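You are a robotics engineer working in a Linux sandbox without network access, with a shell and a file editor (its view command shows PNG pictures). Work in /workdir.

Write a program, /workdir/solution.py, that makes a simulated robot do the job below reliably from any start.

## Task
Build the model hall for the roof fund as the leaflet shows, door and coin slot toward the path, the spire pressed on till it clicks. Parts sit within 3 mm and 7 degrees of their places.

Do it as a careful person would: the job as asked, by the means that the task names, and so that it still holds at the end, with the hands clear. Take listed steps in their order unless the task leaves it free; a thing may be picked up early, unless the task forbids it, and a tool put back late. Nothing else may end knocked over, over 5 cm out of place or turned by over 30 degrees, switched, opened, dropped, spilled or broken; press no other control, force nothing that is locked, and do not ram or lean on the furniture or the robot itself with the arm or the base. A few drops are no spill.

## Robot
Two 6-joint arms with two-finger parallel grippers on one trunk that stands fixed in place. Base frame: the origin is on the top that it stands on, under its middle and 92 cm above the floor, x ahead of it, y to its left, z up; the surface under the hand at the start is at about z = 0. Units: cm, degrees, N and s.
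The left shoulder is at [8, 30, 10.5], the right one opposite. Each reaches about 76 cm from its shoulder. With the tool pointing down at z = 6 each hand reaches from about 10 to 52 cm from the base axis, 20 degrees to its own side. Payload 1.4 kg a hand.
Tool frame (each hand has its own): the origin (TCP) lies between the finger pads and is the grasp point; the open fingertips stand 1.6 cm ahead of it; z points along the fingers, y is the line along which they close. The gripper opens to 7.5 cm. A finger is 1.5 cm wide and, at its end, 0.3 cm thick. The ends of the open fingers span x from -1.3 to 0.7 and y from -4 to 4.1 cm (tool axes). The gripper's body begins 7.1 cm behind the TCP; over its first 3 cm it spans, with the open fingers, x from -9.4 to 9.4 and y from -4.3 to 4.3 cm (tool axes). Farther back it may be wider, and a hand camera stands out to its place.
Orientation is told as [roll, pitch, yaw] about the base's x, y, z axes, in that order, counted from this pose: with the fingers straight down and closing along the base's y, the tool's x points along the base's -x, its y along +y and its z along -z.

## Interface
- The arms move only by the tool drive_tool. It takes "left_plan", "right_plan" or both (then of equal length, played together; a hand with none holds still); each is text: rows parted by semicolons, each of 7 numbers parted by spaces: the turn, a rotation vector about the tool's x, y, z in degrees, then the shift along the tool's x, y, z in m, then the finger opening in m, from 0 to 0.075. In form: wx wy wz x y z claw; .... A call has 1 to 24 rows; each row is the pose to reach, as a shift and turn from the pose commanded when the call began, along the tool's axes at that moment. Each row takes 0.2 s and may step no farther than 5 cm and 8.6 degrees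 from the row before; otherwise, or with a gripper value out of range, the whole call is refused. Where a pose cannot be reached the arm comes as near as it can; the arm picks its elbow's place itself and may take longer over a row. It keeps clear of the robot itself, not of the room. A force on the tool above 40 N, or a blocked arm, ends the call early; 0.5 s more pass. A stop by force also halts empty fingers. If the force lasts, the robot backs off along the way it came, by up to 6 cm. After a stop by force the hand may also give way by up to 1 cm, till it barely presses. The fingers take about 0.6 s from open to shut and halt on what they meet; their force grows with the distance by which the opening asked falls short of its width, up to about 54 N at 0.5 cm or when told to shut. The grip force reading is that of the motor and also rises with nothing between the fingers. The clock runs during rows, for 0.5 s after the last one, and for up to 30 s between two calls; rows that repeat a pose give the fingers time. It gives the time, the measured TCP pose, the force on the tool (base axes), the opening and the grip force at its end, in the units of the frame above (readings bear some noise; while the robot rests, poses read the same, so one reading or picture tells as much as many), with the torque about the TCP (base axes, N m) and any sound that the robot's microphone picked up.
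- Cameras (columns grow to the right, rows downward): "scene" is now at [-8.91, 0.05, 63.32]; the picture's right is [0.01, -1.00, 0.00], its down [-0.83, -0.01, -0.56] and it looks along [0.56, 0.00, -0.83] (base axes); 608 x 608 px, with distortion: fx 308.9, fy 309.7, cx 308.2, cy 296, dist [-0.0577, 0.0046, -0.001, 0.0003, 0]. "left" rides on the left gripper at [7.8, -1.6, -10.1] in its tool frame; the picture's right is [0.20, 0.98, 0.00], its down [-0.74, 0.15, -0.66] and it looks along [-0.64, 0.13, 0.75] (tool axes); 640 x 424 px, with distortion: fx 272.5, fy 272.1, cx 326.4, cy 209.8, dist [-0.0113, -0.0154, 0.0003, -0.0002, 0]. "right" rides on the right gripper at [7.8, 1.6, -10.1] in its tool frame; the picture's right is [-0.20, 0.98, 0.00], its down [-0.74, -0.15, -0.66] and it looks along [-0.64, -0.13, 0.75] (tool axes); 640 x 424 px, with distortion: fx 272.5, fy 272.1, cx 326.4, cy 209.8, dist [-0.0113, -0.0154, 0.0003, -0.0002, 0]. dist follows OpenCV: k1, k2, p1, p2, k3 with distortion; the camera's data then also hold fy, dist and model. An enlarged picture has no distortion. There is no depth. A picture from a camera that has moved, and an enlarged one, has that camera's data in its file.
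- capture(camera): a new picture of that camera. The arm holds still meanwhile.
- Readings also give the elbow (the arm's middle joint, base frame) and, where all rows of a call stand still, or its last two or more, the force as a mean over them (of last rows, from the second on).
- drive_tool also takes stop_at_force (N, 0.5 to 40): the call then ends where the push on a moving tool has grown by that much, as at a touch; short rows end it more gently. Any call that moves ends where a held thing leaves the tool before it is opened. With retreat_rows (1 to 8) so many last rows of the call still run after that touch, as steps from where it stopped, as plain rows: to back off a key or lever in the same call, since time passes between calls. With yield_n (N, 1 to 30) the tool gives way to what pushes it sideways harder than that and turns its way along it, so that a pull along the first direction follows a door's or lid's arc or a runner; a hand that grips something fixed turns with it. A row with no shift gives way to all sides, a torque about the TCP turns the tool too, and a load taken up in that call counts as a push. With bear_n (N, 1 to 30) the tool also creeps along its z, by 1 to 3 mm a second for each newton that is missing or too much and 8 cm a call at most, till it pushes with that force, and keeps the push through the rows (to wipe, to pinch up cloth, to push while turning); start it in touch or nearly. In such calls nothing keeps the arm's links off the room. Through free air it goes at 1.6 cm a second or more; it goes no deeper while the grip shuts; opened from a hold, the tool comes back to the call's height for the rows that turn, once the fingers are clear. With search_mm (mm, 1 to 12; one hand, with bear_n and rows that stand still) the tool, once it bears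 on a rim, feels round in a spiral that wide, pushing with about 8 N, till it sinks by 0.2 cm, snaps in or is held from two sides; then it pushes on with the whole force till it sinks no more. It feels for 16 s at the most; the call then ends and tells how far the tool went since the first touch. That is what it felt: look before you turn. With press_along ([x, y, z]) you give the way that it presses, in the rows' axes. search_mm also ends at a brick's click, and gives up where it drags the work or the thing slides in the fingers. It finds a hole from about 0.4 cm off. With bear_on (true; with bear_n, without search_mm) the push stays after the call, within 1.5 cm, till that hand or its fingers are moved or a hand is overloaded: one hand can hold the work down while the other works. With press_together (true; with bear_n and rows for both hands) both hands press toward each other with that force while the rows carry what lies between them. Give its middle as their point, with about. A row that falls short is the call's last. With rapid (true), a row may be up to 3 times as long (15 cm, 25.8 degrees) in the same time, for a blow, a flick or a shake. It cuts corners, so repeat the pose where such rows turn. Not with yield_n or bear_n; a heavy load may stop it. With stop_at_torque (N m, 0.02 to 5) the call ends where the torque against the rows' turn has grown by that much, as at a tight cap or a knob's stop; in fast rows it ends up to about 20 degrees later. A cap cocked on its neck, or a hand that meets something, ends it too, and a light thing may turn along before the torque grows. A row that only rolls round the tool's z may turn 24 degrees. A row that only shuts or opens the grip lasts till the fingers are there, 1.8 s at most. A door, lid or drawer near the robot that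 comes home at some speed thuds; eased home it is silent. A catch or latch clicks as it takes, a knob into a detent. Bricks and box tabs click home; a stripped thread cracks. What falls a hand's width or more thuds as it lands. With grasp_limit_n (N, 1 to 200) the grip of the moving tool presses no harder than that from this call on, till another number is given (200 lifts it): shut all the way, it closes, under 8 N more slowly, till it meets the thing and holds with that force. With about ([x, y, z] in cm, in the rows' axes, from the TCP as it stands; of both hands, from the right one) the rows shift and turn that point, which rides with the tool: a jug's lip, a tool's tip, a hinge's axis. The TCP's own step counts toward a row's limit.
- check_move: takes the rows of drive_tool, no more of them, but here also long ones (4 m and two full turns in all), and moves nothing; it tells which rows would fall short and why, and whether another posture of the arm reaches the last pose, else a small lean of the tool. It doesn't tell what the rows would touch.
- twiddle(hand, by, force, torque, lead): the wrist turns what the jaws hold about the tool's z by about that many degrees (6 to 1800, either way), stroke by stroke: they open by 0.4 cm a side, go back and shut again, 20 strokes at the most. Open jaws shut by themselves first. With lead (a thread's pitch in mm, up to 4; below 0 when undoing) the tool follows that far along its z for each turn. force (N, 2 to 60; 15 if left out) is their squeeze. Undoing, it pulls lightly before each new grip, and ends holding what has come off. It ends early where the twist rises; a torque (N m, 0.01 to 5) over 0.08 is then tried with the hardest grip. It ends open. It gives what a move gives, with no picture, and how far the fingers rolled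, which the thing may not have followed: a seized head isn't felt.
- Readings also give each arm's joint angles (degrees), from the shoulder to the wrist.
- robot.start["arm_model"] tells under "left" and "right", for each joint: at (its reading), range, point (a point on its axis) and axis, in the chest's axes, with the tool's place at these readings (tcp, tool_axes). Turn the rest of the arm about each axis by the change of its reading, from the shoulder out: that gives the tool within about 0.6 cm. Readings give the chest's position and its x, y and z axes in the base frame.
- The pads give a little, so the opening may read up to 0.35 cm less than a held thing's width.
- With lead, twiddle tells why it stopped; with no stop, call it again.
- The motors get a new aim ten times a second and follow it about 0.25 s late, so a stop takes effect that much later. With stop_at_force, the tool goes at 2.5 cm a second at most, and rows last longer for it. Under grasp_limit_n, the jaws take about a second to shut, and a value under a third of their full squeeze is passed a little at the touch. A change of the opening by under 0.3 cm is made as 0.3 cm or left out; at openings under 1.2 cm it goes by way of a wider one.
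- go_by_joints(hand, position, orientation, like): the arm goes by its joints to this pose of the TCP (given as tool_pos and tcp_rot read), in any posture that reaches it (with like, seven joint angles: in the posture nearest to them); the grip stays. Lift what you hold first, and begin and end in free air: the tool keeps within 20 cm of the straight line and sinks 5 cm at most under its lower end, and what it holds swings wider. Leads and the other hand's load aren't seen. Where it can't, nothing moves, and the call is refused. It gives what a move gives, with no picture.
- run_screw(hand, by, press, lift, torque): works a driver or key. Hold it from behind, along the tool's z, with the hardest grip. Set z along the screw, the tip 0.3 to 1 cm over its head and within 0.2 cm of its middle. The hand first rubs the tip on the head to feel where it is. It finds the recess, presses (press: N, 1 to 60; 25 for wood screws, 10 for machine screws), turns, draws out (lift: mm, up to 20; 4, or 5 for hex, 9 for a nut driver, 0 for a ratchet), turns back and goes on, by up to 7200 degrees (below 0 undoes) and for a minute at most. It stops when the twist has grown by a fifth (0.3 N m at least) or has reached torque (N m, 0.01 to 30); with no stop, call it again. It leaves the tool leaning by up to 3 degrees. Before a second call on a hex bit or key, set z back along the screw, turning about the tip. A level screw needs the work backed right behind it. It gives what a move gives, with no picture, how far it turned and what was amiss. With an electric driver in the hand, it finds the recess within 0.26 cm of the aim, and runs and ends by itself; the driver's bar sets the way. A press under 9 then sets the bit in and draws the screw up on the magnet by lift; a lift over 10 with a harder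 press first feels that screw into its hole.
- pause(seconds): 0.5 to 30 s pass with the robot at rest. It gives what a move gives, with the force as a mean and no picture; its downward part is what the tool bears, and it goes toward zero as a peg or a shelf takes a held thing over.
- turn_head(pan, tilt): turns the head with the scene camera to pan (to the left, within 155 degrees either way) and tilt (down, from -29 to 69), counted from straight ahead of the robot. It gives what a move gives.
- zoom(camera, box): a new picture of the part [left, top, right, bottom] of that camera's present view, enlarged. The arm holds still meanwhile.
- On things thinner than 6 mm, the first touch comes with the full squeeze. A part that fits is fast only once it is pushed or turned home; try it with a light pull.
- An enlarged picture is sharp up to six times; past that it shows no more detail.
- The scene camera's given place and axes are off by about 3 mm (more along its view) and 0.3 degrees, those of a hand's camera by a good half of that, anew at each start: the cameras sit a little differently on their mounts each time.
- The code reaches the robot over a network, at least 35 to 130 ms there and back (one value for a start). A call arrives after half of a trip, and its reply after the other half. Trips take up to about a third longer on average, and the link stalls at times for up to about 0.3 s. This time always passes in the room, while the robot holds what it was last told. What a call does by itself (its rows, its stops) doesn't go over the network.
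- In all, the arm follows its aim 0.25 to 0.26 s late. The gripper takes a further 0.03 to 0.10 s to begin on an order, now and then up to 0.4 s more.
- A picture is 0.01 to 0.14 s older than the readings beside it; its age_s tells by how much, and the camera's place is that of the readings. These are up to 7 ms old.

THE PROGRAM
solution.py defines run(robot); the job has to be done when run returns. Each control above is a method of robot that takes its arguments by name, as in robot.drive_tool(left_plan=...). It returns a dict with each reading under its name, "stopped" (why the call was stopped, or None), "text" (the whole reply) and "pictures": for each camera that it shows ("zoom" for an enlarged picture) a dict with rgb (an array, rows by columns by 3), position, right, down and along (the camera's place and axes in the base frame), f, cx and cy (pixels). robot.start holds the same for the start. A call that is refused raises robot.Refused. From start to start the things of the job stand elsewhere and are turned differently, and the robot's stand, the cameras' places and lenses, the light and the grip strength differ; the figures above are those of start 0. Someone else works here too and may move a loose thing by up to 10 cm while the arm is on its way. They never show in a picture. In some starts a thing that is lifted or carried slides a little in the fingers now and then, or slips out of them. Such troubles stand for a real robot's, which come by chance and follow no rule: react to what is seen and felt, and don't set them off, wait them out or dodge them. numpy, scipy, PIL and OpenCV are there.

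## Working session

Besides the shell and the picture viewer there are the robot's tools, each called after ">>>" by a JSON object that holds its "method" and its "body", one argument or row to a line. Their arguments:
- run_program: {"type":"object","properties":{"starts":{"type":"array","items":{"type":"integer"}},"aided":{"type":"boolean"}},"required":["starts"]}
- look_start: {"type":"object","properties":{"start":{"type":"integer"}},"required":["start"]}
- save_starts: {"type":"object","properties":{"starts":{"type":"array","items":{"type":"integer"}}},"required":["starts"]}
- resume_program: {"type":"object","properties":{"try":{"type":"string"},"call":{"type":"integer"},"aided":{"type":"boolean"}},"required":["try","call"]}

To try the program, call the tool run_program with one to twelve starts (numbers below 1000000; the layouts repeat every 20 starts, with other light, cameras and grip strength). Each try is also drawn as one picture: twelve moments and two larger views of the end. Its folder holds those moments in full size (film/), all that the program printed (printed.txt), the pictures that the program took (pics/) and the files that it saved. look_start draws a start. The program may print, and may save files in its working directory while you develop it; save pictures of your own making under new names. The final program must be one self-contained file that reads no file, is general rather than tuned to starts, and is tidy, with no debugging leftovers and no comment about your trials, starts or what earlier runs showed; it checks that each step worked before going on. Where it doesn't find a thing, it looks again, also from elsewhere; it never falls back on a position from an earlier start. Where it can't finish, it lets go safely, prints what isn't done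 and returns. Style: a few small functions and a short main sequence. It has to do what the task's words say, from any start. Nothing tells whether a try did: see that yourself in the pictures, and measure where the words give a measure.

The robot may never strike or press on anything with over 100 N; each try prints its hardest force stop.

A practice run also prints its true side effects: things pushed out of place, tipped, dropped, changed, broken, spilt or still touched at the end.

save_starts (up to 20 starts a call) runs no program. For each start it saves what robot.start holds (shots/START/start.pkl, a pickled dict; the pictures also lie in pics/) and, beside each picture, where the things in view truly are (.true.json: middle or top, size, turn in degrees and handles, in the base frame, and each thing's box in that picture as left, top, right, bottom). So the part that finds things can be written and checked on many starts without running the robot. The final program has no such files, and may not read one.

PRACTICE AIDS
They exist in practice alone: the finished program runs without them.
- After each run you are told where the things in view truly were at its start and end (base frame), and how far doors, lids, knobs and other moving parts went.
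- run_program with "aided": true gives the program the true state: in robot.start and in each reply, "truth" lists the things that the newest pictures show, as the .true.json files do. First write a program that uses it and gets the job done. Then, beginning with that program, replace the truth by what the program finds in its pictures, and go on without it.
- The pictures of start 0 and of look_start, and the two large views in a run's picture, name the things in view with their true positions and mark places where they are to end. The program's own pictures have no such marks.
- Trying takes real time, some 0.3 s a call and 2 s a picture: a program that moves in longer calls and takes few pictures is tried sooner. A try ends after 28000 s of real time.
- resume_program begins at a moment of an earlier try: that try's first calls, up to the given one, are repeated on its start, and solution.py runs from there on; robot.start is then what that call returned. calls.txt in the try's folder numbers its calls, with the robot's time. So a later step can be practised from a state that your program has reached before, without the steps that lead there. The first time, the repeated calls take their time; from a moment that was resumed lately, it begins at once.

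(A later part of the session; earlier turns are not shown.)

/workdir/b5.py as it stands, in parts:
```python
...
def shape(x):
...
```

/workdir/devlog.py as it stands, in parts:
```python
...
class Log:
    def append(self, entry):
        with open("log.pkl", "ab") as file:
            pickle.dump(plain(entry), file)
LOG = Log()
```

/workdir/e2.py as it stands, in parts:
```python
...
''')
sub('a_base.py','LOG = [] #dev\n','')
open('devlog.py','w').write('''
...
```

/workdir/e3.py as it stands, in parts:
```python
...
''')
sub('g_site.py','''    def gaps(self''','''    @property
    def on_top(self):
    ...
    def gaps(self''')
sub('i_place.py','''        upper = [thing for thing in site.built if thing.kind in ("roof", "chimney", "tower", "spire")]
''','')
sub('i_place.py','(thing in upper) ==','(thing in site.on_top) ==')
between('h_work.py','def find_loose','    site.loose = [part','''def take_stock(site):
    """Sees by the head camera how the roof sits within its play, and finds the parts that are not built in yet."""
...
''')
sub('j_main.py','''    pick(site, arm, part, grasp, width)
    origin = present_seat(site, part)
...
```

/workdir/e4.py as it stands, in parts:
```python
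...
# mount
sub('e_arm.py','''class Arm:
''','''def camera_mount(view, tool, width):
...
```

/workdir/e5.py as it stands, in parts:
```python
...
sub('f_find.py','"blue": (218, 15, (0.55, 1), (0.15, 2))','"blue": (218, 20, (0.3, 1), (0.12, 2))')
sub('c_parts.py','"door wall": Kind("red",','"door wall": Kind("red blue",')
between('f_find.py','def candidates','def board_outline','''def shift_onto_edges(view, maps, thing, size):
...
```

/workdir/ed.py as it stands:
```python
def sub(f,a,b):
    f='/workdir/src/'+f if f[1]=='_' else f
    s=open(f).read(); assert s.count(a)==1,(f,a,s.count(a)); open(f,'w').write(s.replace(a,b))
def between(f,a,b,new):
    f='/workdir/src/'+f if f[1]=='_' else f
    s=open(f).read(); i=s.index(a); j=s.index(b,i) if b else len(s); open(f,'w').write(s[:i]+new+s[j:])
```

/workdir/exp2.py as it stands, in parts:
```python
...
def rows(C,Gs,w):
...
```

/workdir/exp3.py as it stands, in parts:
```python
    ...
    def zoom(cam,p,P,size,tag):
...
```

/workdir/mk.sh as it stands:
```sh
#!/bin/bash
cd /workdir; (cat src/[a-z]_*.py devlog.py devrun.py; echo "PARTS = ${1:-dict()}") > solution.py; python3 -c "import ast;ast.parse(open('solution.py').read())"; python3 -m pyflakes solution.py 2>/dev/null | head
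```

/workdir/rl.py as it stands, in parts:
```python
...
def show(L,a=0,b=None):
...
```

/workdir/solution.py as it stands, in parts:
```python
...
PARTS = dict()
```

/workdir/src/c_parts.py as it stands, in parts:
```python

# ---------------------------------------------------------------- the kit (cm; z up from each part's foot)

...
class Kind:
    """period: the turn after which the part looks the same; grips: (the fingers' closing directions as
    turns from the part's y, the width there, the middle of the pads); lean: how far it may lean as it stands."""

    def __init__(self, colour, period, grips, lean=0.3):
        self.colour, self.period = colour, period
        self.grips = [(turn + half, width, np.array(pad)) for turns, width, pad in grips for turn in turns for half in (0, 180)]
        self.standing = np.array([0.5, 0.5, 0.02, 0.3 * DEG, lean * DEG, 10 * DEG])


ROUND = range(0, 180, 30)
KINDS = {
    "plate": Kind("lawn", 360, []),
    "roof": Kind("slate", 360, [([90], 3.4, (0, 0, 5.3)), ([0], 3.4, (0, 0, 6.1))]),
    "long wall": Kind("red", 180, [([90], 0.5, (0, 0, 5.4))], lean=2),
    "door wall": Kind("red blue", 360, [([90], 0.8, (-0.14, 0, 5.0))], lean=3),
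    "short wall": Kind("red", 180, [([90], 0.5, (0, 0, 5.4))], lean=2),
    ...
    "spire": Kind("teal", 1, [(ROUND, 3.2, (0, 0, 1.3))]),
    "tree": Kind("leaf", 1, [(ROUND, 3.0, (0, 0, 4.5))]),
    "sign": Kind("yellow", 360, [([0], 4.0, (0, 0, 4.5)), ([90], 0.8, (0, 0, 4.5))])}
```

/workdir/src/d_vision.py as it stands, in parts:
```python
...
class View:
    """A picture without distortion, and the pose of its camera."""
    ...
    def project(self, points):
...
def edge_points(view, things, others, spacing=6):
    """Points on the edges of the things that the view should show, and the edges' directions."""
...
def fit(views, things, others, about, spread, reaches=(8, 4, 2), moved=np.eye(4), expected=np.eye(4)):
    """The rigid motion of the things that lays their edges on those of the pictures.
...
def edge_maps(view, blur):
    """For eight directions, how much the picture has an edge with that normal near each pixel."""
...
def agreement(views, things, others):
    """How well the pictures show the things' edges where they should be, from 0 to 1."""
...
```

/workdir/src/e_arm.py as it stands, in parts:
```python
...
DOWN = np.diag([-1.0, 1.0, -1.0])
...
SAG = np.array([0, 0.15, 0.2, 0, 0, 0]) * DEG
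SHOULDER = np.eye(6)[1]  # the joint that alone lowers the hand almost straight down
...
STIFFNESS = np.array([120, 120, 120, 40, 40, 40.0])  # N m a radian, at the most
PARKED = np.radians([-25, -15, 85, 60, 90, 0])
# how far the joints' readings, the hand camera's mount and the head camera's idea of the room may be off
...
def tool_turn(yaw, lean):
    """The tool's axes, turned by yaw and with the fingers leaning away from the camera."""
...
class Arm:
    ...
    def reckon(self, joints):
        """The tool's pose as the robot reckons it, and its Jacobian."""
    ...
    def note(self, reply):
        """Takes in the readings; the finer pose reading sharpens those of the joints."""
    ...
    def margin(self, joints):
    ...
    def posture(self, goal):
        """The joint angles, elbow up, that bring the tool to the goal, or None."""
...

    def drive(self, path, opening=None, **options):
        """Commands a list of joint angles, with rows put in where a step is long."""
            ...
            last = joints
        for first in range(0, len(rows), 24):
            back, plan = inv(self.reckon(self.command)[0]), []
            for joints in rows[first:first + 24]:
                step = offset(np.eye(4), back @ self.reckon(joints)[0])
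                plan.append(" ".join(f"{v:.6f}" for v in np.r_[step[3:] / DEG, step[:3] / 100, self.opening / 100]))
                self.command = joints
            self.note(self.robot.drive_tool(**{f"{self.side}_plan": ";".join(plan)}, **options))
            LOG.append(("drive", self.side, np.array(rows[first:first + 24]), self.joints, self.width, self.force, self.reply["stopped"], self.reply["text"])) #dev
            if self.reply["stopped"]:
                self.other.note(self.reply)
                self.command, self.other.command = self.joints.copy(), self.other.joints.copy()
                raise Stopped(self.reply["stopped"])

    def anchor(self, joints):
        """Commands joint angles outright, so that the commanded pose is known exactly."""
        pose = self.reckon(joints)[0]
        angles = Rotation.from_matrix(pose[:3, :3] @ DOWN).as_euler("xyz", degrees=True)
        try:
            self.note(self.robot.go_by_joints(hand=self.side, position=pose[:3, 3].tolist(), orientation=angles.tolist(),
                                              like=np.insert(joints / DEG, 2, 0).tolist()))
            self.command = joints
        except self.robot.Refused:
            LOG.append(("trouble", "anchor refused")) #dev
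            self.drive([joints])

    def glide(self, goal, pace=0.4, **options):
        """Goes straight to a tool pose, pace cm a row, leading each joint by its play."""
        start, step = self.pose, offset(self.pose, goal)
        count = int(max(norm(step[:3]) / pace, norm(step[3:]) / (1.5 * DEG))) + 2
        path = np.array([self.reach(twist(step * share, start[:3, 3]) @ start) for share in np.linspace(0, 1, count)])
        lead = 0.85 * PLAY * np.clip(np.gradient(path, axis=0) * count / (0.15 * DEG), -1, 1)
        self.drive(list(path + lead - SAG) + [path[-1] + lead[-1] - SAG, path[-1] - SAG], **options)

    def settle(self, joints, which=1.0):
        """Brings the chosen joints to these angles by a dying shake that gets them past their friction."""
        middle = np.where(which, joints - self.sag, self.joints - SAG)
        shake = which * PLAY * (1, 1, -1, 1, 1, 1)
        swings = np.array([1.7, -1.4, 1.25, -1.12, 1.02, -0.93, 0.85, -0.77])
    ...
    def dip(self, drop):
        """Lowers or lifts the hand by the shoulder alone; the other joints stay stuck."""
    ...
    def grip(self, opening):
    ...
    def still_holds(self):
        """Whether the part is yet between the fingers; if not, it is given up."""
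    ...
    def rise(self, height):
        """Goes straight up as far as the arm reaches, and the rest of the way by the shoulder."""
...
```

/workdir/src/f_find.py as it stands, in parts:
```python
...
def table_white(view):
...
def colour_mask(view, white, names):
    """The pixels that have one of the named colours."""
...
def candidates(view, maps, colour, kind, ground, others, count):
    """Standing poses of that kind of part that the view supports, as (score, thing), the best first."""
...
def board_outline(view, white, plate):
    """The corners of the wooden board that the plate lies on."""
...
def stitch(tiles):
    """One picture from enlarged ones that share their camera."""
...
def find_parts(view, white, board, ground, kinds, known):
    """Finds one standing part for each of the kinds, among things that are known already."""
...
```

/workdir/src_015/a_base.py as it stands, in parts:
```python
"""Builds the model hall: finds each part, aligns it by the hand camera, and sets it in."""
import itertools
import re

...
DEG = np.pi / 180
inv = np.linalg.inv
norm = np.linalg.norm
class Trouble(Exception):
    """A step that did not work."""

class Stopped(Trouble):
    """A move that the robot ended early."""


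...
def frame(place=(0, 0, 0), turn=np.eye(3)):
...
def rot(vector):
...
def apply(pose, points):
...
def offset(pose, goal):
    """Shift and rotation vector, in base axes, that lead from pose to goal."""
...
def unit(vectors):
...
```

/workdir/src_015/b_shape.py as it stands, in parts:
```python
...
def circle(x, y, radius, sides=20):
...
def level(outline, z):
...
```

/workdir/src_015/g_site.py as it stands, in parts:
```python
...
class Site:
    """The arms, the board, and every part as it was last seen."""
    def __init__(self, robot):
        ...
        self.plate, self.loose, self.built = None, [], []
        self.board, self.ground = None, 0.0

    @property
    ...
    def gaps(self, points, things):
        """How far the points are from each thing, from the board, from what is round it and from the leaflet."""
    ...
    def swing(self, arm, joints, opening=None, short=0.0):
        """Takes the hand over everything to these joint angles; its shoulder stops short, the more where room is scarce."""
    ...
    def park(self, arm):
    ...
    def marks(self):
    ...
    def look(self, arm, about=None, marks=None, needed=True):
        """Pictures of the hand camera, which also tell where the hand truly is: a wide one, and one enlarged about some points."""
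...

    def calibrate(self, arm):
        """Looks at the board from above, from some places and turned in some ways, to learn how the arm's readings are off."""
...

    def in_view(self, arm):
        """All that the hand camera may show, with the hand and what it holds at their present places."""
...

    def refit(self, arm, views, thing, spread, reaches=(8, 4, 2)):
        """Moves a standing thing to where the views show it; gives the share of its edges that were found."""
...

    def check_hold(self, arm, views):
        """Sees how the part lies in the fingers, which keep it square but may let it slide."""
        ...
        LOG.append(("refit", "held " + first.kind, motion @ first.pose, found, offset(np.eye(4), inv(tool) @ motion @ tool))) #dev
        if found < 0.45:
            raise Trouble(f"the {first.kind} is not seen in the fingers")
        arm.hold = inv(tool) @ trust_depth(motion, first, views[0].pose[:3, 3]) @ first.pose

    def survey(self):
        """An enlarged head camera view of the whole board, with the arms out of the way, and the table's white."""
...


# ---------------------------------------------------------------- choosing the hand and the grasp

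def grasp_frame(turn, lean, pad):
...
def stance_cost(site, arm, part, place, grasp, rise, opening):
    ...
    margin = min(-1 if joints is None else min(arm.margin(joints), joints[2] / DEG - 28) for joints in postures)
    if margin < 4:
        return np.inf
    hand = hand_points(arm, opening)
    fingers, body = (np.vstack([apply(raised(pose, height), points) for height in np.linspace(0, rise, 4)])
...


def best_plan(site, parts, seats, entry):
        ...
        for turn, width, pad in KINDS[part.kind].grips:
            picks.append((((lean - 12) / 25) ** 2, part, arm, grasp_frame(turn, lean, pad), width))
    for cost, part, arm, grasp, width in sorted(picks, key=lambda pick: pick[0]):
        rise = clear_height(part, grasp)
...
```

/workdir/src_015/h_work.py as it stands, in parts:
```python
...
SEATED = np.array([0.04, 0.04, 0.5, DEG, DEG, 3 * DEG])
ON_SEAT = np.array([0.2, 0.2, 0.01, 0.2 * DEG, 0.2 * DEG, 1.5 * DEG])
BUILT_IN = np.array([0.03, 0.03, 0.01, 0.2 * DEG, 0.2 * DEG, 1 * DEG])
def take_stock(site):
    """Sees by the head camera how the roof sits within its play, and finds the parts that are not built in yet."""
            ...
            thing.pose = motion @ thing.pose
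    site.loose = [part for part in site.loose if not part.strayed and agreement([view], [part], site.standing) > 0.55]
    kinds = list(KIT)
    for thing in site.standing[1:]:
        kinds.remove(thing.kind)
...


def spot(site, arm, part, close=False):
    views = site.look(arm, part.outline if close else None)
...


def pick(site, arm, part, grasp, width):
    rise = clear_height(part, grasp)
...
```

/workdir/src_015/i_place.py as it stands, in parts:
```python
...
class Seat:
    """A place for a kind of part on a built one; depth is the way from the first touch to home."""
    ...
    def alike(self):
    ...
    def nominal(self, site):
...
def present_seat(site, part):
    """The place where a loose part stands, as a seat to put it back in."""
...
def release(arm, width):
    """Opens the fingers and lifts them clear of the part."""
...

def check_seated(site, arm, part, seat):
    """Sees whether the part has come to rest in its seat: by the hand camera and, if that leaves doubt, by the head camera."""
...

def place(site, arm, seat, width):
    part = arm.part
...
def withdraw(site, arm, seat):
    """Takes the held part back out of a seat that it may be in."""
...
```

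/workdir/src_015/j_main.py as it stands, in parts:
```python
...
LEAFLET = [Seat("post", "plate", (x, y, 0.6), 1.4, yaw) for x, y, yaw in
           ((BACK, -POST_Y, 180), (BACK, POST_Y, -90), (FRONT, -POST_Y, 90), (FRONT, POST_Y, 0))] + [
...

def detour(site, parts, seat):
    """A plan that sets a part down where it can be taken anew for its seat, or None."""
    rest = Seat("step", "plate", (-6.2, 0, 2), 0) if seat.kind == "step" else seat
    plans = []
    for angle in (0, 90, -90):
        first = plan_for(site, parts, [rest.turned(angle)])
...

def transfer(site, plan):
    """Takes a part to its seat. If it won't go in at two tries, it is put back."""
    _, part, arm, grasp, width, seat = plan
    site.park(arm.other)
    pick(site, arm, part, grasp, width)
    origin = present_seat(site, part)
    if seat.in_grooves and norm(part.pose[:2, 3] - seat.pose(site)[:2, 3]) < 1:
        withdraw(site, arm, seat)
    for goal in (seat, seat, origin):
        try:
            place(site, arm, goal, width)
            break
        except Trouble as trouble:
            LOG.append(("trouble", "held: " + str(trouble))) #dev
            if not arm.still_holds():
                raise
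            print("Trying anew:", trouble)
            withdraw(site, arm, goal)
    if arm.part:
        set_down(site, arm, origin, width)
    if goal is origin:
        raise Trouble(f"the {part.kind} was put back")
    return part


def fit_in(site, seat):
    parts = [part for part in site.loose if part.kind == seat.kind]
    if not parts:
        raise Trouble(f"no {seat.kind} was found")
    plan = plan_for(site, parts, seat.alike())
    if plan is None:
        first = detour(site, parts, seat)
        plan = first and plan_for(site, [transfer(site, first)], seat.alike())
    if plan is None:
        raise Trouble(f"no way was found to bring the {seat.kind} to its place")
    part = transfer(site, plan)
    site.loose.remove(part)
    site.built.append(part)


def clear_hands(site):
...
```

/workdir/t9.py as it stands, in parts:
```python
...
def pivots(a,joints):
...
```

```bash
cd /workdir; cat > e6.py <<'EOF'
from ed import *
# kinds: how clearly the edges show
sub('c_parts.py','lean: how far it may lean as it stands."""','lean: how far it may lean as it stands;\n    contrast: how clearly its edges show against the lawn."""')
sub('c_parts.py','''    def __init__(self, colour, period, grips, lean=0.3):
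        self.colour, self.period = colour, period
''','''    def __init__(self, colour, period, grips, lean=0.3, contrast=1.0):
        self.colour, self.period, self.contrast = colour, period, contrast
''')
sub('c_parts.py','[(ROUND, 3.0, (0, 0, 4.5))])','[(ROUND, 3.0, (0, 0, 4.5))], contrast=0.55)')
# arm
sub('e_arm.py','PARKED = np.radians([-25, -15, 85, 60, 90, 0])','PARKED = np.radians([-25, -17, 105, 38, 90, 0])')
between('e_arm.py','        for first in range(0, len(rows), 24):','    def glide','''        for first in range(0, len(rows), 24):
            self.send(rows[first:first + 24], options)

    def send(self, rows, options):
        """Makes one call of the rows, which count from the pose last commanded."""
        back = inv(self.reckon(self.command)[0])
        steps = [offset(np.eye(4), back @ self.reckon(joints)[0]) for joints in rows]
        plan = ";".join(" ".join(f"{v:.6f}" for v in np.r_[step[3:] / DEG, step[:3] / 100, self.opening / 100]) for step in steps)
        try:
            self.note(self.robot.drive_tool(**{f"{self.side}_plan": plan}, **options))
        except self.robot.Refused as refusal:
            raise Trouble(f"a move was refused ({refusal})") from refusal
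        LOG.append(("drive", self.side, np.array(rows), self.joints, self.width, self.force, self.reply["stopped"], self.reply["text"])) #dev
        self.command = rows[-1]
        if self.reply["stopped"]:
            self.other.note(self.reply)
            self.command, self.other.command = self.joints.copy(), self.other.joints.copy()
            raise Trouble(self.reply["stopped"])
        if "out of reach" in self.reply["text"]:
            self.command = self.joints - SAG
            self.anchor(self.command)
            raise Trouble("the arm fell short of its way")

    def anchor(self, joints):
        """Commands joint angles outright, so that the commanded pose is known exactly; False if that is refused."""
        pose = self.reckon(joints)[0]
        angles = Rotation.from_matrix(pose[:3, :3] @ DOWN).as_euler("xyz", degrees=True)
        try:
            self.note(self.robot.go_by_joints(hand=self.side, position=pose[:3, 3].tolist(), orientation=angles.tolist(),
                                              like=np.insert(joints / DEG, 2, 0).tolist()))
        except self.robot.Refused:
            LOG.append(("trouble", "anchor refused")) #dev
            return False
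        self.command = joints
        return True

''')
s=open('src/e_arm.py').read()
s=s.replace('def drive(self, path, opening=None, **options):','def drive(self, path, opening=None):').replace('self.send(rows[first:first + 24], options)','self.send(rows[first:first + 24])').replace('def send(self, rows, options):','def send(self, rows):').replace('plan}, **options))','plan}))').replace('def glide(self, goal, pace=0.4, **options):','def glide(self, goal, pace=0.4):').replace('path[-1] - SAG], **options)','path[-1] - SAG])')
assert 'options' not in s
open('src/e_arm.py','w').write(s)
between('a_base.py','class Stopped','# ------','')
# site
sub('g_site.py','''        self.board, self.ground = None, 0.0
''','''        self.board, self.ground, self.failed = None, 0.0, []
''')
between('g_site.py','    def refit','    def check_hold','''    def refit(self, arm, views, thing, spread, reaches=(8, 4, 2), guesses=(np.eye(4),)):
        """Moves a standing thing to where the views show it; gives the share of its edges that were found."""
        results = [fit(views, [thing], self.in_view(arm), thing.pose, spread, reaches, guess) for guess in guesses]
        motion, found = max(results, key=lambda result: result[1])
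        LOG.append(("refit", thing.kind, motion @ thing.pose, found, offset(thing.pose, motion @ thing.pose))) #dev
        if found > 0.45 * KINDS[thing.kind].contrast:
            thing.pose = motion @ thing.pose
        return found

''')
sub('g_site.py','''        if found < 0.45:
            raise Trouble(f"the {first.kind} is not seen''','''        if found < 0.45 * KINDS[first.kind].contrast ** 0.5:
            raise Trouble(f"the {first.kind} is not seen''')
between('g_site.py','    def calibrate','    def in_view','''    def look_down(self, arm, shift, roll):
        """A view of the hand camera from a place that lies so far from the plate, or None if the arm can't get there."""
        place = self.plate.pose[:3, 3] + shift
        heading = np.arctan2(*(place - arm.pivots[0])[1::-1]) / DEG
        joints = arm.posture(frame(place, tool_turn(heading, 16) @ rot((0, 0, roll * DEG))))
        if joints is None or arm.margin(joints) < 2:
            return None
        self.swing(arm, joints)
        return self.look(arm, needed=False)[0]

    def calibrate(self, arm):
        """Looks at the board from some places and turned in some ways, to learn how the arm's readings are off."""
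        toward = unit((self.plate.pose[:3, 3] - arm.pivots[0]) * (1, 1, 0))
        across = np.cross((0, 0, 1), toward)
        for ahead, aside, roll in ((-7, 0, 0), (-3, 8, 60), (-12, -6, -60), (6, 0, 100)):
            self.look_down(arm, ahead * toward + aside * across + (0, 0, 16), roll)
        self.park(arm)
        if not arm.sightings:
            raise Trouble(f"the {arm.side} hand camera does not show the board")

''')
between('g_site.py','    def survey','# ---------------------------------------------------------------- choosing','''    def enlarged(self, wide):
        """An enlarged head camera view of the whole board."""
        pixels = wide.project(level(self.board, self.ground) + level(self.board, self.ground + 6))
        low, high = np.clip(pixels.min(0), 0, None), np.minimum(pixels.max(0), wide.size)
        side = int(max(high[1] - low[1], (high[0] - low[0]) / 3) + 8)
        corners = np.clip([(x, (low[1] + high[1] - side) / 2) for x in np.linspace(low[0], high[0] - side, 3)], 0, wide.size - side)
        return View(stitch([self.robot.zoom(camera="scene", box=[x, y, x + side, y + side])["pictures"]["zoom"]
                            for x, y in corners.astype(int).tolist()]))

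    def find_plate(self):
        """Finds the base plate and the board that it lies on, turning the head till they show."""
        for pan, tilt in ((0, 55), (25, 55), (-25, 55), (0, 40), (0, 68)):
            self.robot.turn_head(pan=pan, tilt=tilt)
            wide = View(self.robot.capture(camera="scene")["pictures"]["scene"])
            white = table_white(wide)
            results = candidates(wide, edge_maps(wide, 1.3), colour_mask(wide, white, "lawn"), "plate", 2.0, [], 3)
            if results and results[0][0] > 0.5:
                self.plate = plate = results[0][1]
                self.board = board_outline(wide, white, plate)
                spread = [1, 1, 1, 1e-4, 1e-4, 5 * DEG]
                plate.pose = fit([self.enlarged(wide)], [plate], [], plate.pose, spread, (10, 5, 2))[0] @ plate.pose
                self.built, self.ground = [plate], plate.pose[2, 3]
                return
        raise Trouble("the base plate was not found")

    def survey(self):
        """A head camera view of the board, with the arms out of the way, and the table's white."""
        for arm in self.arms:
            self.park(arm)
        wide = View(self.robot.capture(camera="scene")["pictures"]["scene"])
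        view = self.enlarged(wide)
        shift = fit([view], [self.plate], self.built, self.plate.pose, [0.2, 0.2, 1e-3, 1e-4, 1e-4, DEG], (6, 3, 2))[0]
        view.pose = inv(shift) @ view.pose
        LOG.append(("plate shift", offset(self.plate.pose, shift @ self.plate.pose))) #dev
        return view, table_white(wide)


''')
sub('g_site.py','''    if margin < 4:
        return np.inf
''','''    camera = (pose @ arm.mount)[:3, 3]
    if margin < 4 or norm((camera - arm.pivots[1])[:2]) < 9:
        return np.inf
''')
sub('g_site.py','''            picks.append((((lean - 12) / 25) ** 2, part, arm, grasp_frame(turn, lean, pad), width))
''','''            grasp = grasp_frame(turn, lean, pad)
            doubt = sum(np.exp(-norm(offset(tried, grasp)[3:]) / (10 * DEG))
                        for kind, hand, tried in site.failed if (kind, hand) == (part.kind, arm))
            picks.append((((lean - 12) / 25) ** 2 + doubt, part, arm, grasp, width))
''')
# picking
sub('h_work.py','''    site.loose = [part for part in site.loose if not part.strayed and agreement([view], [part], site.standing) > 0.55]
''','''    site.loose = [part for part in site.loose if not part.strayed
                  and agreement([view], [part], site.standing) > 0.55 * KINDS[part.kind].contrast]
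''')
between('h_work.py','def spot','def pick','''def search(site, kind):
    """Looks for a part with the hand cameras, from both sides of the plate and in several directions."""
    for arm, (ahead, roll) in itertools.product(site.arms, ((-3, 0), (8, 70), (8, -70))):
        site.park(arm.other)
        view = site.look_down(arm, (ahead, np.sign(arm.pivots[0, 1]) * 20, 16), roll)
        if view:
            site.loose += find_parts(view, table_white(view), site.board, site.ground, [kind], site.in_view(arm))
        if any(part.kind == kind for part in site.loose):
            return
    raise Trouble(f"no {kind} was found")


def spot(site, arm, part, close=False):
    """Sees where the part stands; if it doesn't show well at once, from some first guesses round about."""
    views, spread = site.look(arm, part.outline if close else None), KINDS[part.kind].standing * (1, 1, 1, 1, 1, 0.2)
    found = site.refit(arm, views, part, spread, (5, 3, 2))
    if found < 0.7:
        guesses = [frame(shift) for shift in level([(0, 0)] + circle(0, 0, 0.3, 6) + circle(0, 0, 0.8, 8), 0)]
        found = site.refit(arm, views, part, spread, (5, 3, 2), guesses)
    part.strayed = found < 0.55
    if part.strayed:
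        raise Trouble(f"the {part.kind} is not where it was")


''')
# placing
between('i_place.py','def check_seated','def place(','''def shows_seated(site, view, part, seat):
    """Whether a head camera view shows the part in its seat."""
    motion, found = fit([view], [part], site.standing, part.pose, ON_SEAT, (6, 3, 2))
    miss = offset(seat.pose(site), motion @ part.pose)
    LOG.append(("placed (head) " + seat.kind, found, miss)) #dev
    return found > 0.6 * KINDS[part.kind].contrast and norm(miss[:3]) < 0.25


def check_seated(site, arm, part, seat):
    """Sees whether the part has come to rest in its seat: by the hand camera and, if that leaves doubt, by the head camera."""
    views, seen_at = site.look(arm, part.outline, seat.marks(site), needed=False), part.pose
    if seat.depth:
        part.pose = seat.pose(site)
    shows = site.refit(arm, views, part, SEATED if seat.depth else KINDS[part.kind].standing) > 0.55
    miss, seen_at = offset(seat.nominal(site), part.pose), part.pose if shows else seen_at
    LOG.append(("placed " + seat.kind, LOG.last[3], miss)) #dev
    if shows and not seat.depth:
        return
    part.pose = seat.pose(site)
    if arm.clicked or shows and norm(miss[:3]) < 0.25 and norm(miss[3:5]) < 2.5 * DEG:
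        site.refit(arm, views, part, BUILT_IN, (5, 3, 2))
    elif not shows_seated(site, site.survey()[0], part, seat):
        part.pose = seen_at
        raise Trouble(f"the {seat.kind} does not sit in its place")


''')
# main
between('j_main.py','def detour','    plans = []','''def detour(site, parts, seat):
    """A plan that sets a post or the step down where it can be taken anew for its seat, or None."""
    rest = Seat("step", "plate", (-6.2, 0, 2), 0) if seat.kind == "step" else seat
''')
sub('j_main.py','for angle in (0, 90, -90):','for angle in (0, 90, -90) if seat.kind in ("post", "step") else ():')
between('j_main.py','def transfer',None,'''def transfer(site, plan):
    """Takes a part to its seat. If it won't go in at three tries, it is put back."""
    _, part, arm, grasp, width, seat = plan
    site.park(arm.other)
    site.failed.append((part.kind, arm, grasp))
    pick(site, arm, part, grasp, width)
    origin = present_seat(site, part)
    left = seat if seat.in_grooves and norm(part.pose[:2, 3] - seat.pose(site)[:2, 3]) < 1 else None
    for attempt, goal in [(place, seat)] * 3 + [(place, origin)] * 2 + [(set_down, origin)] * 2:
        try:
            if left:
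                withdraw(site, arm, left)
            attempt(site, arm, goal, width)
            break
        except Trouble as trouble:
            LOG.append(("trouble", "held: " + str(trouble))) #dev
            if not arm.still_holds():
                raise
            print("Trying anew:", trouble)
            left = goal
    if goal is origin:
        raise Trouble(f"the {part.kind} was put back")
    site.failed.pop()
    return part


def fit_in(site, seat):
    if not any(part.kind == seat.kind for part in site.loose):
        search(site, seat.kind)
    parts = [part for part in site.loose if part.kind == seat.kind]
    plan = plan_for(site, parts, seat.alike())
    if plan is None:
        first = detour(site, parts, seat)
        plan = first and plan_for(site, [transfer(site, first)], seat.alike())
    if plan is None:
        raise Trouble(f"no way was found to bring the {seat.kind} to its place")
    part = transfer(site, plan)
    site.loose.remove(part)
    site.built.append(part)
    return part


def clear_hands(site):
    """Lets go, with a held part lowered till it rests, and gets the hands up from the work."""
    for arm in site.arms:
        if arm.still_holds():
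            lower_to_rest(site, arm)
            release(arm, arm.width)
        elif norm(arm.joints - PARKED) > 10 * DEG:
            arm.grip(min(max(arm.opening, arm.width + 1), 7.5))
            arm.rise(2)


def build(site, seat, afresh):
    """Builds one part in. After a mishap it clears the hands, looks at the board anew and tries again."""
    for _ in range(6):
        try:
            if afresh or any(part.strayed for part in site.loose):
                clear_hands(site)
                take_stock(site)
            return fit_in(site, seat)
        except Trouble as trouble:
            print("Trying anew:", trouble)
            LOG.append(("trouble", str(trouble))) #dev
            afresh = True
    raise Trouble(f"the {seat.kind} could not be built in")


def begin(site):
    for arm in site.arms:
        for joints in (arm.joints - SHOULDER * 20 * DEG, PARKED):
            if not arm.anchor(joints):
                arm.drive([joints])
    site.find_plate()
    take_stock(site)
    for arm in site.arms:
        site.calibrate(arm)


def inspect(site):
    """A last look at the hall; tells what is not in its place."""
    take_stock(site)
    view = site.survey()[0]
    amiss = [part.kind for part, seat in zip(site.built[1:], LEAFLET)
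             if len(edge_points(view, [part], site.built)[0]) > 60 and not shows_seated(site, view, part, seat)]
    print("Not seen in its place: " + ", ".join(amiss) if amiss else "The hall is built.")


def run(robot):
    site = Site(robot)
    try:
        begin(site)
        for before, seat in zip(LEAFLET[:1] + LEAFLET, LEAFLET):
            LOG.append(("step", LEAFLET.index(seat), max(a.reply["t"] for a in site.arms), time.process_time())) #dev
            if LEAFLET.index(seat) not in PARTS.get(robot.start["head pan, tilt"][0], range(15)): continue #dev
            build(site, seat, afresh=seat.base != before.base)
        inspect(site)
    except Trouble as trouble:
        missing = [seat.kind for seat in LEAFLET[len(site.built[1:]):]]
        print(f"Given up: {trouble}. Not built in: {', '.join(missing) or 'nothing'}.")
        with contextlib.suppress(Trouble):
            clear_hands(site)
''')
sub('a_base.py','import itertools\n','import contextlib\nimport itertools\n')
open('src/i_place.py','a').write('''

def lower_to_rest(site, arm):
    """Lowers the held part straight down till it bears on something."""
    with contextlib.suppress(Trouble):
        for _ in range(25):
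            if site.gaps(apply(arm.load, arm.part.shape.outline), site.standing).min() < 0.2:
                break
            arm.dip(0.8)
''')
sub('devlog.py','''    def append(self, entry):
''','''    def append(self, entry):
        self.last = entry
''')
open('devrun.py','w').write('''
_run = run
def run(robot):
    try:
        _run(robot)
    except Exception:
        print(traceback.format_exc()[-300:])
        LOG.append(("trouble", traceback.format_exc()))
''')
EOF
python3 e6.py && ./mk.sh && (python3 tplan.py "[(0,-10),(-5,10)]" > o1.txt & python3 tplan.py "[(0,0),(0,5),(-5,5)]" > o2.txt; wait; cat o1.txt o2.txt)
```

```text
(0, -10)
   post       2.27 right lean 8 yaw -90->90 [72. 98. 99.] [ 67.  84. -53.] 2.4s
   post       2.23 right lean 16 yaw 90->-0 [ 62.  76. -61.] [ 65. 102.  46.] 1.8s
   post       1.97 right lean 12 yaw -0->90 [56. 95. 23.] [ 60.  81. -47.] 1.2s
   post       2.10 right lean 12 yaw 90->90 [ 65.  78. -77.] [ 63.  83. -35.] 0.6s
   short wall 3.58 left lean 16 yaw -90->-0 [ 60.  76. -57.] [ 65. 102.  48.] 1.1s
   short wall 6.37 right lean 40 yaw 90->0 [ 49.  69. -28.] [ 36. 118.  40.] 0.7s
   long wall  3.49 left lean 24 yaw -90->-90 [ 55.  69. -62.] [ 60.  74. -40.] 0.6s
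   door wall  2.66 left lean 16 yaw -90->-90 [ 56.  78. -50.] [ 63.  81. -32.] 0.4s
   step       3.89 left lean 12 yaw -90->-90 [ 76.  80. -53.] [ 57.  85. -25.] 6.5s
   step       5.14 right lean 44 yaw -0->-0 [ 40. 131.  66.] [ 34. 129.  58.] 7.7s
   roof       1.60 right lean 20 yaw -0->-0 [49. 93.  7.] [ 73. 104.  45.] 0.4s
   chimney    3.14 right lean 36 yaw 90->-0 [ 56.  63. -45.] [ 55. 113.  37.] 1.1s
   tower      2.87 left lean 32 yaw -0->-90 [26. 98. 12.] [ 66.  70. -37.] 1.1s
   spire      3.61 left lean 32 yaw -30->-60 [24. 84. -9.] [63. 86. -6.] 6.1s
   tree       3.11 right lean 36 yaw -30->-0 [ 35. 110.  29.] [ 50. 124.  67.] 7.1s
   sign       6.00 right lean 20 yaw 90->90 [  71.   70. -102.] [ 52.  76. -45.] 0.9s
(-5, 10)
   post       2.32 left lean 8 yaw 180->-0 [  71.   82. -110.] [63. 95. 37.] 2.6s
   post       2.13 left lean 12 yaw -0->-90 [ 63. 100.  57.] [ 64.  79. -67.] 2.1s
   post       2.18 left lean 12 yaw -90->-0 [ 60.  86. -19.] [60. 99. 48.] 1.5s
   post       2.09 left lean 12 yaw -90->-90 [ 62.  85. -26.] [ 65.  80. -59.] 0.7s
   short wall 2.87 left lean 16 yaw 90->0 [ 60. 105.  67.] [58. 97. 24.] 1.2s
   short wall 3.01 left lean 16 yaw -90->-0 [ 68.  74. -94.] [ 59. 101.  44.] 0.6s
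   long wall  2.69 left lean 16 yaw 90->-90 [ 66. 106.  76.] [ 63.  76. -59.] 0.6s
   door wall  2.37 left lean 8 yaw -90->-90 [  76.   82. -105.] [ 65.  84. -45.] 0.4s
   step       3.00 left lean 8 yaw -90->-90 [ 59.  82. -73.] [ 57.  85. -36.] 7.0s
   step       4.81 left lean 44 yaw -0->-0 [ 54. 133.  74.] [ 43. 130.  60.] 8.2s
   roof       1.66 left lean 20 yaw -0->-0 [ 71. 105.  46.] [ 70. 102.  36.] 0.4s
   chimney    1.87 left lean 20 yaw -0->-0 [40. 90.  1.] [ 72. 103.  41.] 0.8s
   tower      2.05 left lean 24 yaw 90->-0 [ 57. 113.  76.] [ 72. 105.  37.] 0.6s
   spire      2.96 left lean 24 yaw -0->-30 [32. 86. -9.] [72. 93.  6.] 3.8s
   tree       3.06 left lean 36 yaw -90->-0 [ 31.  74. -24.] [ 58. 118.  48.] 7.6s
   sign       4.27 right lean -8 yaw 180->180 [  62.   98. -108.] [ 68.  98. -99.] 1.3s
(0, 0)
   post       2.39 right lean 16 yaw -0->90 [ 56. 100.  39.] [ 64.  79. -44.] 13.3s
   post       3.16 right lean 16 yaw -0->90 [ 64. 101.  45.] [ 64.  79. -44.] 14.0s
   post       2.56 left lean 20 yaw -0->-90 [ 69. 109.  67.] [ 59.  73. -58.] 2.1s
   post       2.20 right lean 12 yaw -0->90 [58. 98. 39.] [ 62.  83. -36.] 1.3s
   post       2.41 right lean 16 yaw 90->90 [ 58.  76. -58.] [ 68.  82. -28.] 0.7s
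   short wall 3.12 left lean 16 yaw -90->-0 [ 63.  75. -74.] [ 58. 100.  36.] 1.3s
   short wall 4.75 left lean 20 yaw 90->-0 [ 68. 110.  92.] [ 62. 106.  50.] 0.7s
   long wall  3.03 left lean 20 yaw -90->-90 [ 64.  70. -82.] [ 61.  74. -50.] 0.6s
   door wall  2.18 left lean 12 yaw -90->-90 [ 66.  79. -72.] [ 62.  82. -40.] 0.4s
   step       3.36 left lean 8 yaw -90->-90 [ 68.  83. -62.] [ 56.  86. -32.] 7.1s
   step       5.13 left lean 44 yaw -0->-0 [ 40. 131.  66.] [ 33. 129.  58.] 8.3s
   roof       2.21 right lean 28 yaw -0->-0 [ 41. 101.  21.] [ 77. 114.  55.] 0.6s
   chimney    2.42 left lean 24 yaw -0->-90 [39. 97. 15.] [ 75.  73. -44.] 1.0s
   tower      2.52 left lean 24 yaw 90->-0 [ 69. 114.  93.] [ 74. 107.  45.] 1.0s
   spire      3.27 left lean 28 yaw -0->-60 [28. 94.  7.] [ 67.  82. -16.] 4.8s
   tree       3.34 right lean 36 yaw -30->-0 [ 44. 121.  56.] [ 62. 125.  72.] 6.4s
   sign       4.93 right lean 28 yaw -0->-0 [ 47. 104.  28.] [ 52. 115.  62.] 1.1s
(0, 5)
   post       3.01 left lean 4 yaw 180->-0 [  73.   86. -113.] [73. 92. 38.] 3.0s
   post       2.43 left lean 16 yaw -0->-90 [ 66. 103.  56.] [ 62.  76. -64.] 1.9s
   post       2.22 right lean 16 yaw -0->90 [ 56. 102.  48.] [ 61.  81. -32.] 1.3s
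   post       2.39 left lean 20 yaw -90->-90 [ 60.  80. -30.] [ 58.  73. -59.] 0.7s
   short wall 3.05 left lean 16 yaw -90->-0 [ 65.  74. -83.] [57. 98. 29.] 1.2s
   short wall 3.25 left lean 16 yaw 90->-0 [ 64. 106.  80.] [ 62. 101.  44.] 0.6s
   long wall  2.95 left lean 16 yaw -90->-90 [ 67.  74. -92.] [ 64.  77. -56.] 0.6s
   door wall  2.14 left lean 12 yaw -90->-90 [ 69.  78. -88.] [ 62.  81. -46.] 0.4s
   step       3.25 left lean 8 yaw -90->-90 [ 66.  83. -68.] [ 55.  85. -38.] 6.9s
   step       5.02 left lean 44 yaw -0->-0 [ 39. 130.  60.] [ 31. 127.  52.] 8.2s
   roof       2.94 left lean 40 yaw -90->-90 [ 51.  61. -42.] [ 60.  54. -59.] 0.8s
   chimney    2.20 left lean 20 yaw -0->-0 [44. 93.  8.] [ 75. 104.  41.] 1.0s
   tower      2.27 left lean 24 yaw 90->-0 [ 65. 114.  85.] [ 71. 105.  38.] 0.8s
   spire      3.12 left lean 24 yaw -0->-30 [34. 90. -0.] [70. 93.  8.] 4.4s
   tree       3.27 left lean 36 yaw -90->-0 [ 39.  72. -26.] [ 44. 117.  44.] 7.6s
   sign       5.03 right lean 28 yaw -0->-0 [ 47. 109.  41.] [ 56. 116.  66.] 1.1s
(-5, 5)
   post       2.58 left lean 8 yaw 180->-0 [  73.   82. -107.] [66. 96. 44.] 3.1s
   post       2.27 left lean 12 yaw -0->-90 [ 67. 101.  61.] [ 62.  80. -58.] 2.2s
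   post       2.13 right lean 16 yaw -0->90 [ 59. 104.  57.] [ 57.  83. -26.] 1.5s
   post       2.21 left lean 16 yaw -90->-90 [ 62.  83. -24.] [ 60.  78. -50.] 0.7s
   short wall 2.91 left lean 16 yaw 90->0 [ 63. 106.  78.] [58. 99. 34.] 1.3s
   short wall 3.10 left lean 16 yaw -90->-0 [ 65.  74. -82.] [ 61. 102.  50.] 0.7s
   long wall  2.71 left lean 16 yaw -90->-90 [ 70.  74. -92.] [ 61.  78. -51.] 0.6s
   door wall  2.13 left lean 12 yaw -90->-90 [ 75.  78. -88.] [ 61.  82. -39.] 0.4s
   step       3.09 left lean 8 yaw -90->-90 [ 60.  83. -65.] [ 55.  86. -29.] 7.7s
   step       4.92 left lean 44 yaw -0->-0 [ 51. 133.  78.] [ 42. 132.  66.] 9.2s
   roof       2.05 left lean 28 yaw -90->-90 [ 62.  71. -39.] [ 65.  68. -50.] 0.5s
   chimney    1.98 left lean 20 yaw -0->-90 [41. 93.  9.] [ 74.  76. -43.] 0.9s
   tower      2.16 left lean 24 yaw 90->-0 [ 61. 114.  84.] [ 73. 108.  46.] 0.9s
   spire      2.99 left lean 24 yaw -0->-60 [31. 90. -0.] [ 72.  83. -17.] 4.3s
   tree       3.19 left lean 36 yaw -90->-0 [ 34.  75. -21.] [ 56. 122.  60.] 7.4s
   sign       4.90 right lean -12 yaw 180->180 [  65.  101. -111.] [ 62. 102. -98.] 1.1s
```

```bash
cd /workdir; python3 - <<'EOF'
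from ed import *
sub('j_main.py','''    take_stock(site)
    view = site.survey()[0]
''','''    take_stock(site) #dev
    view = site.survey()[0]
''')
EOF
./mk.sh; df -h /workdir | tail -1; du -sh runs
```

```text
/dev/vda        252G  5.5G   76G   7% /
4.0G	runs
```

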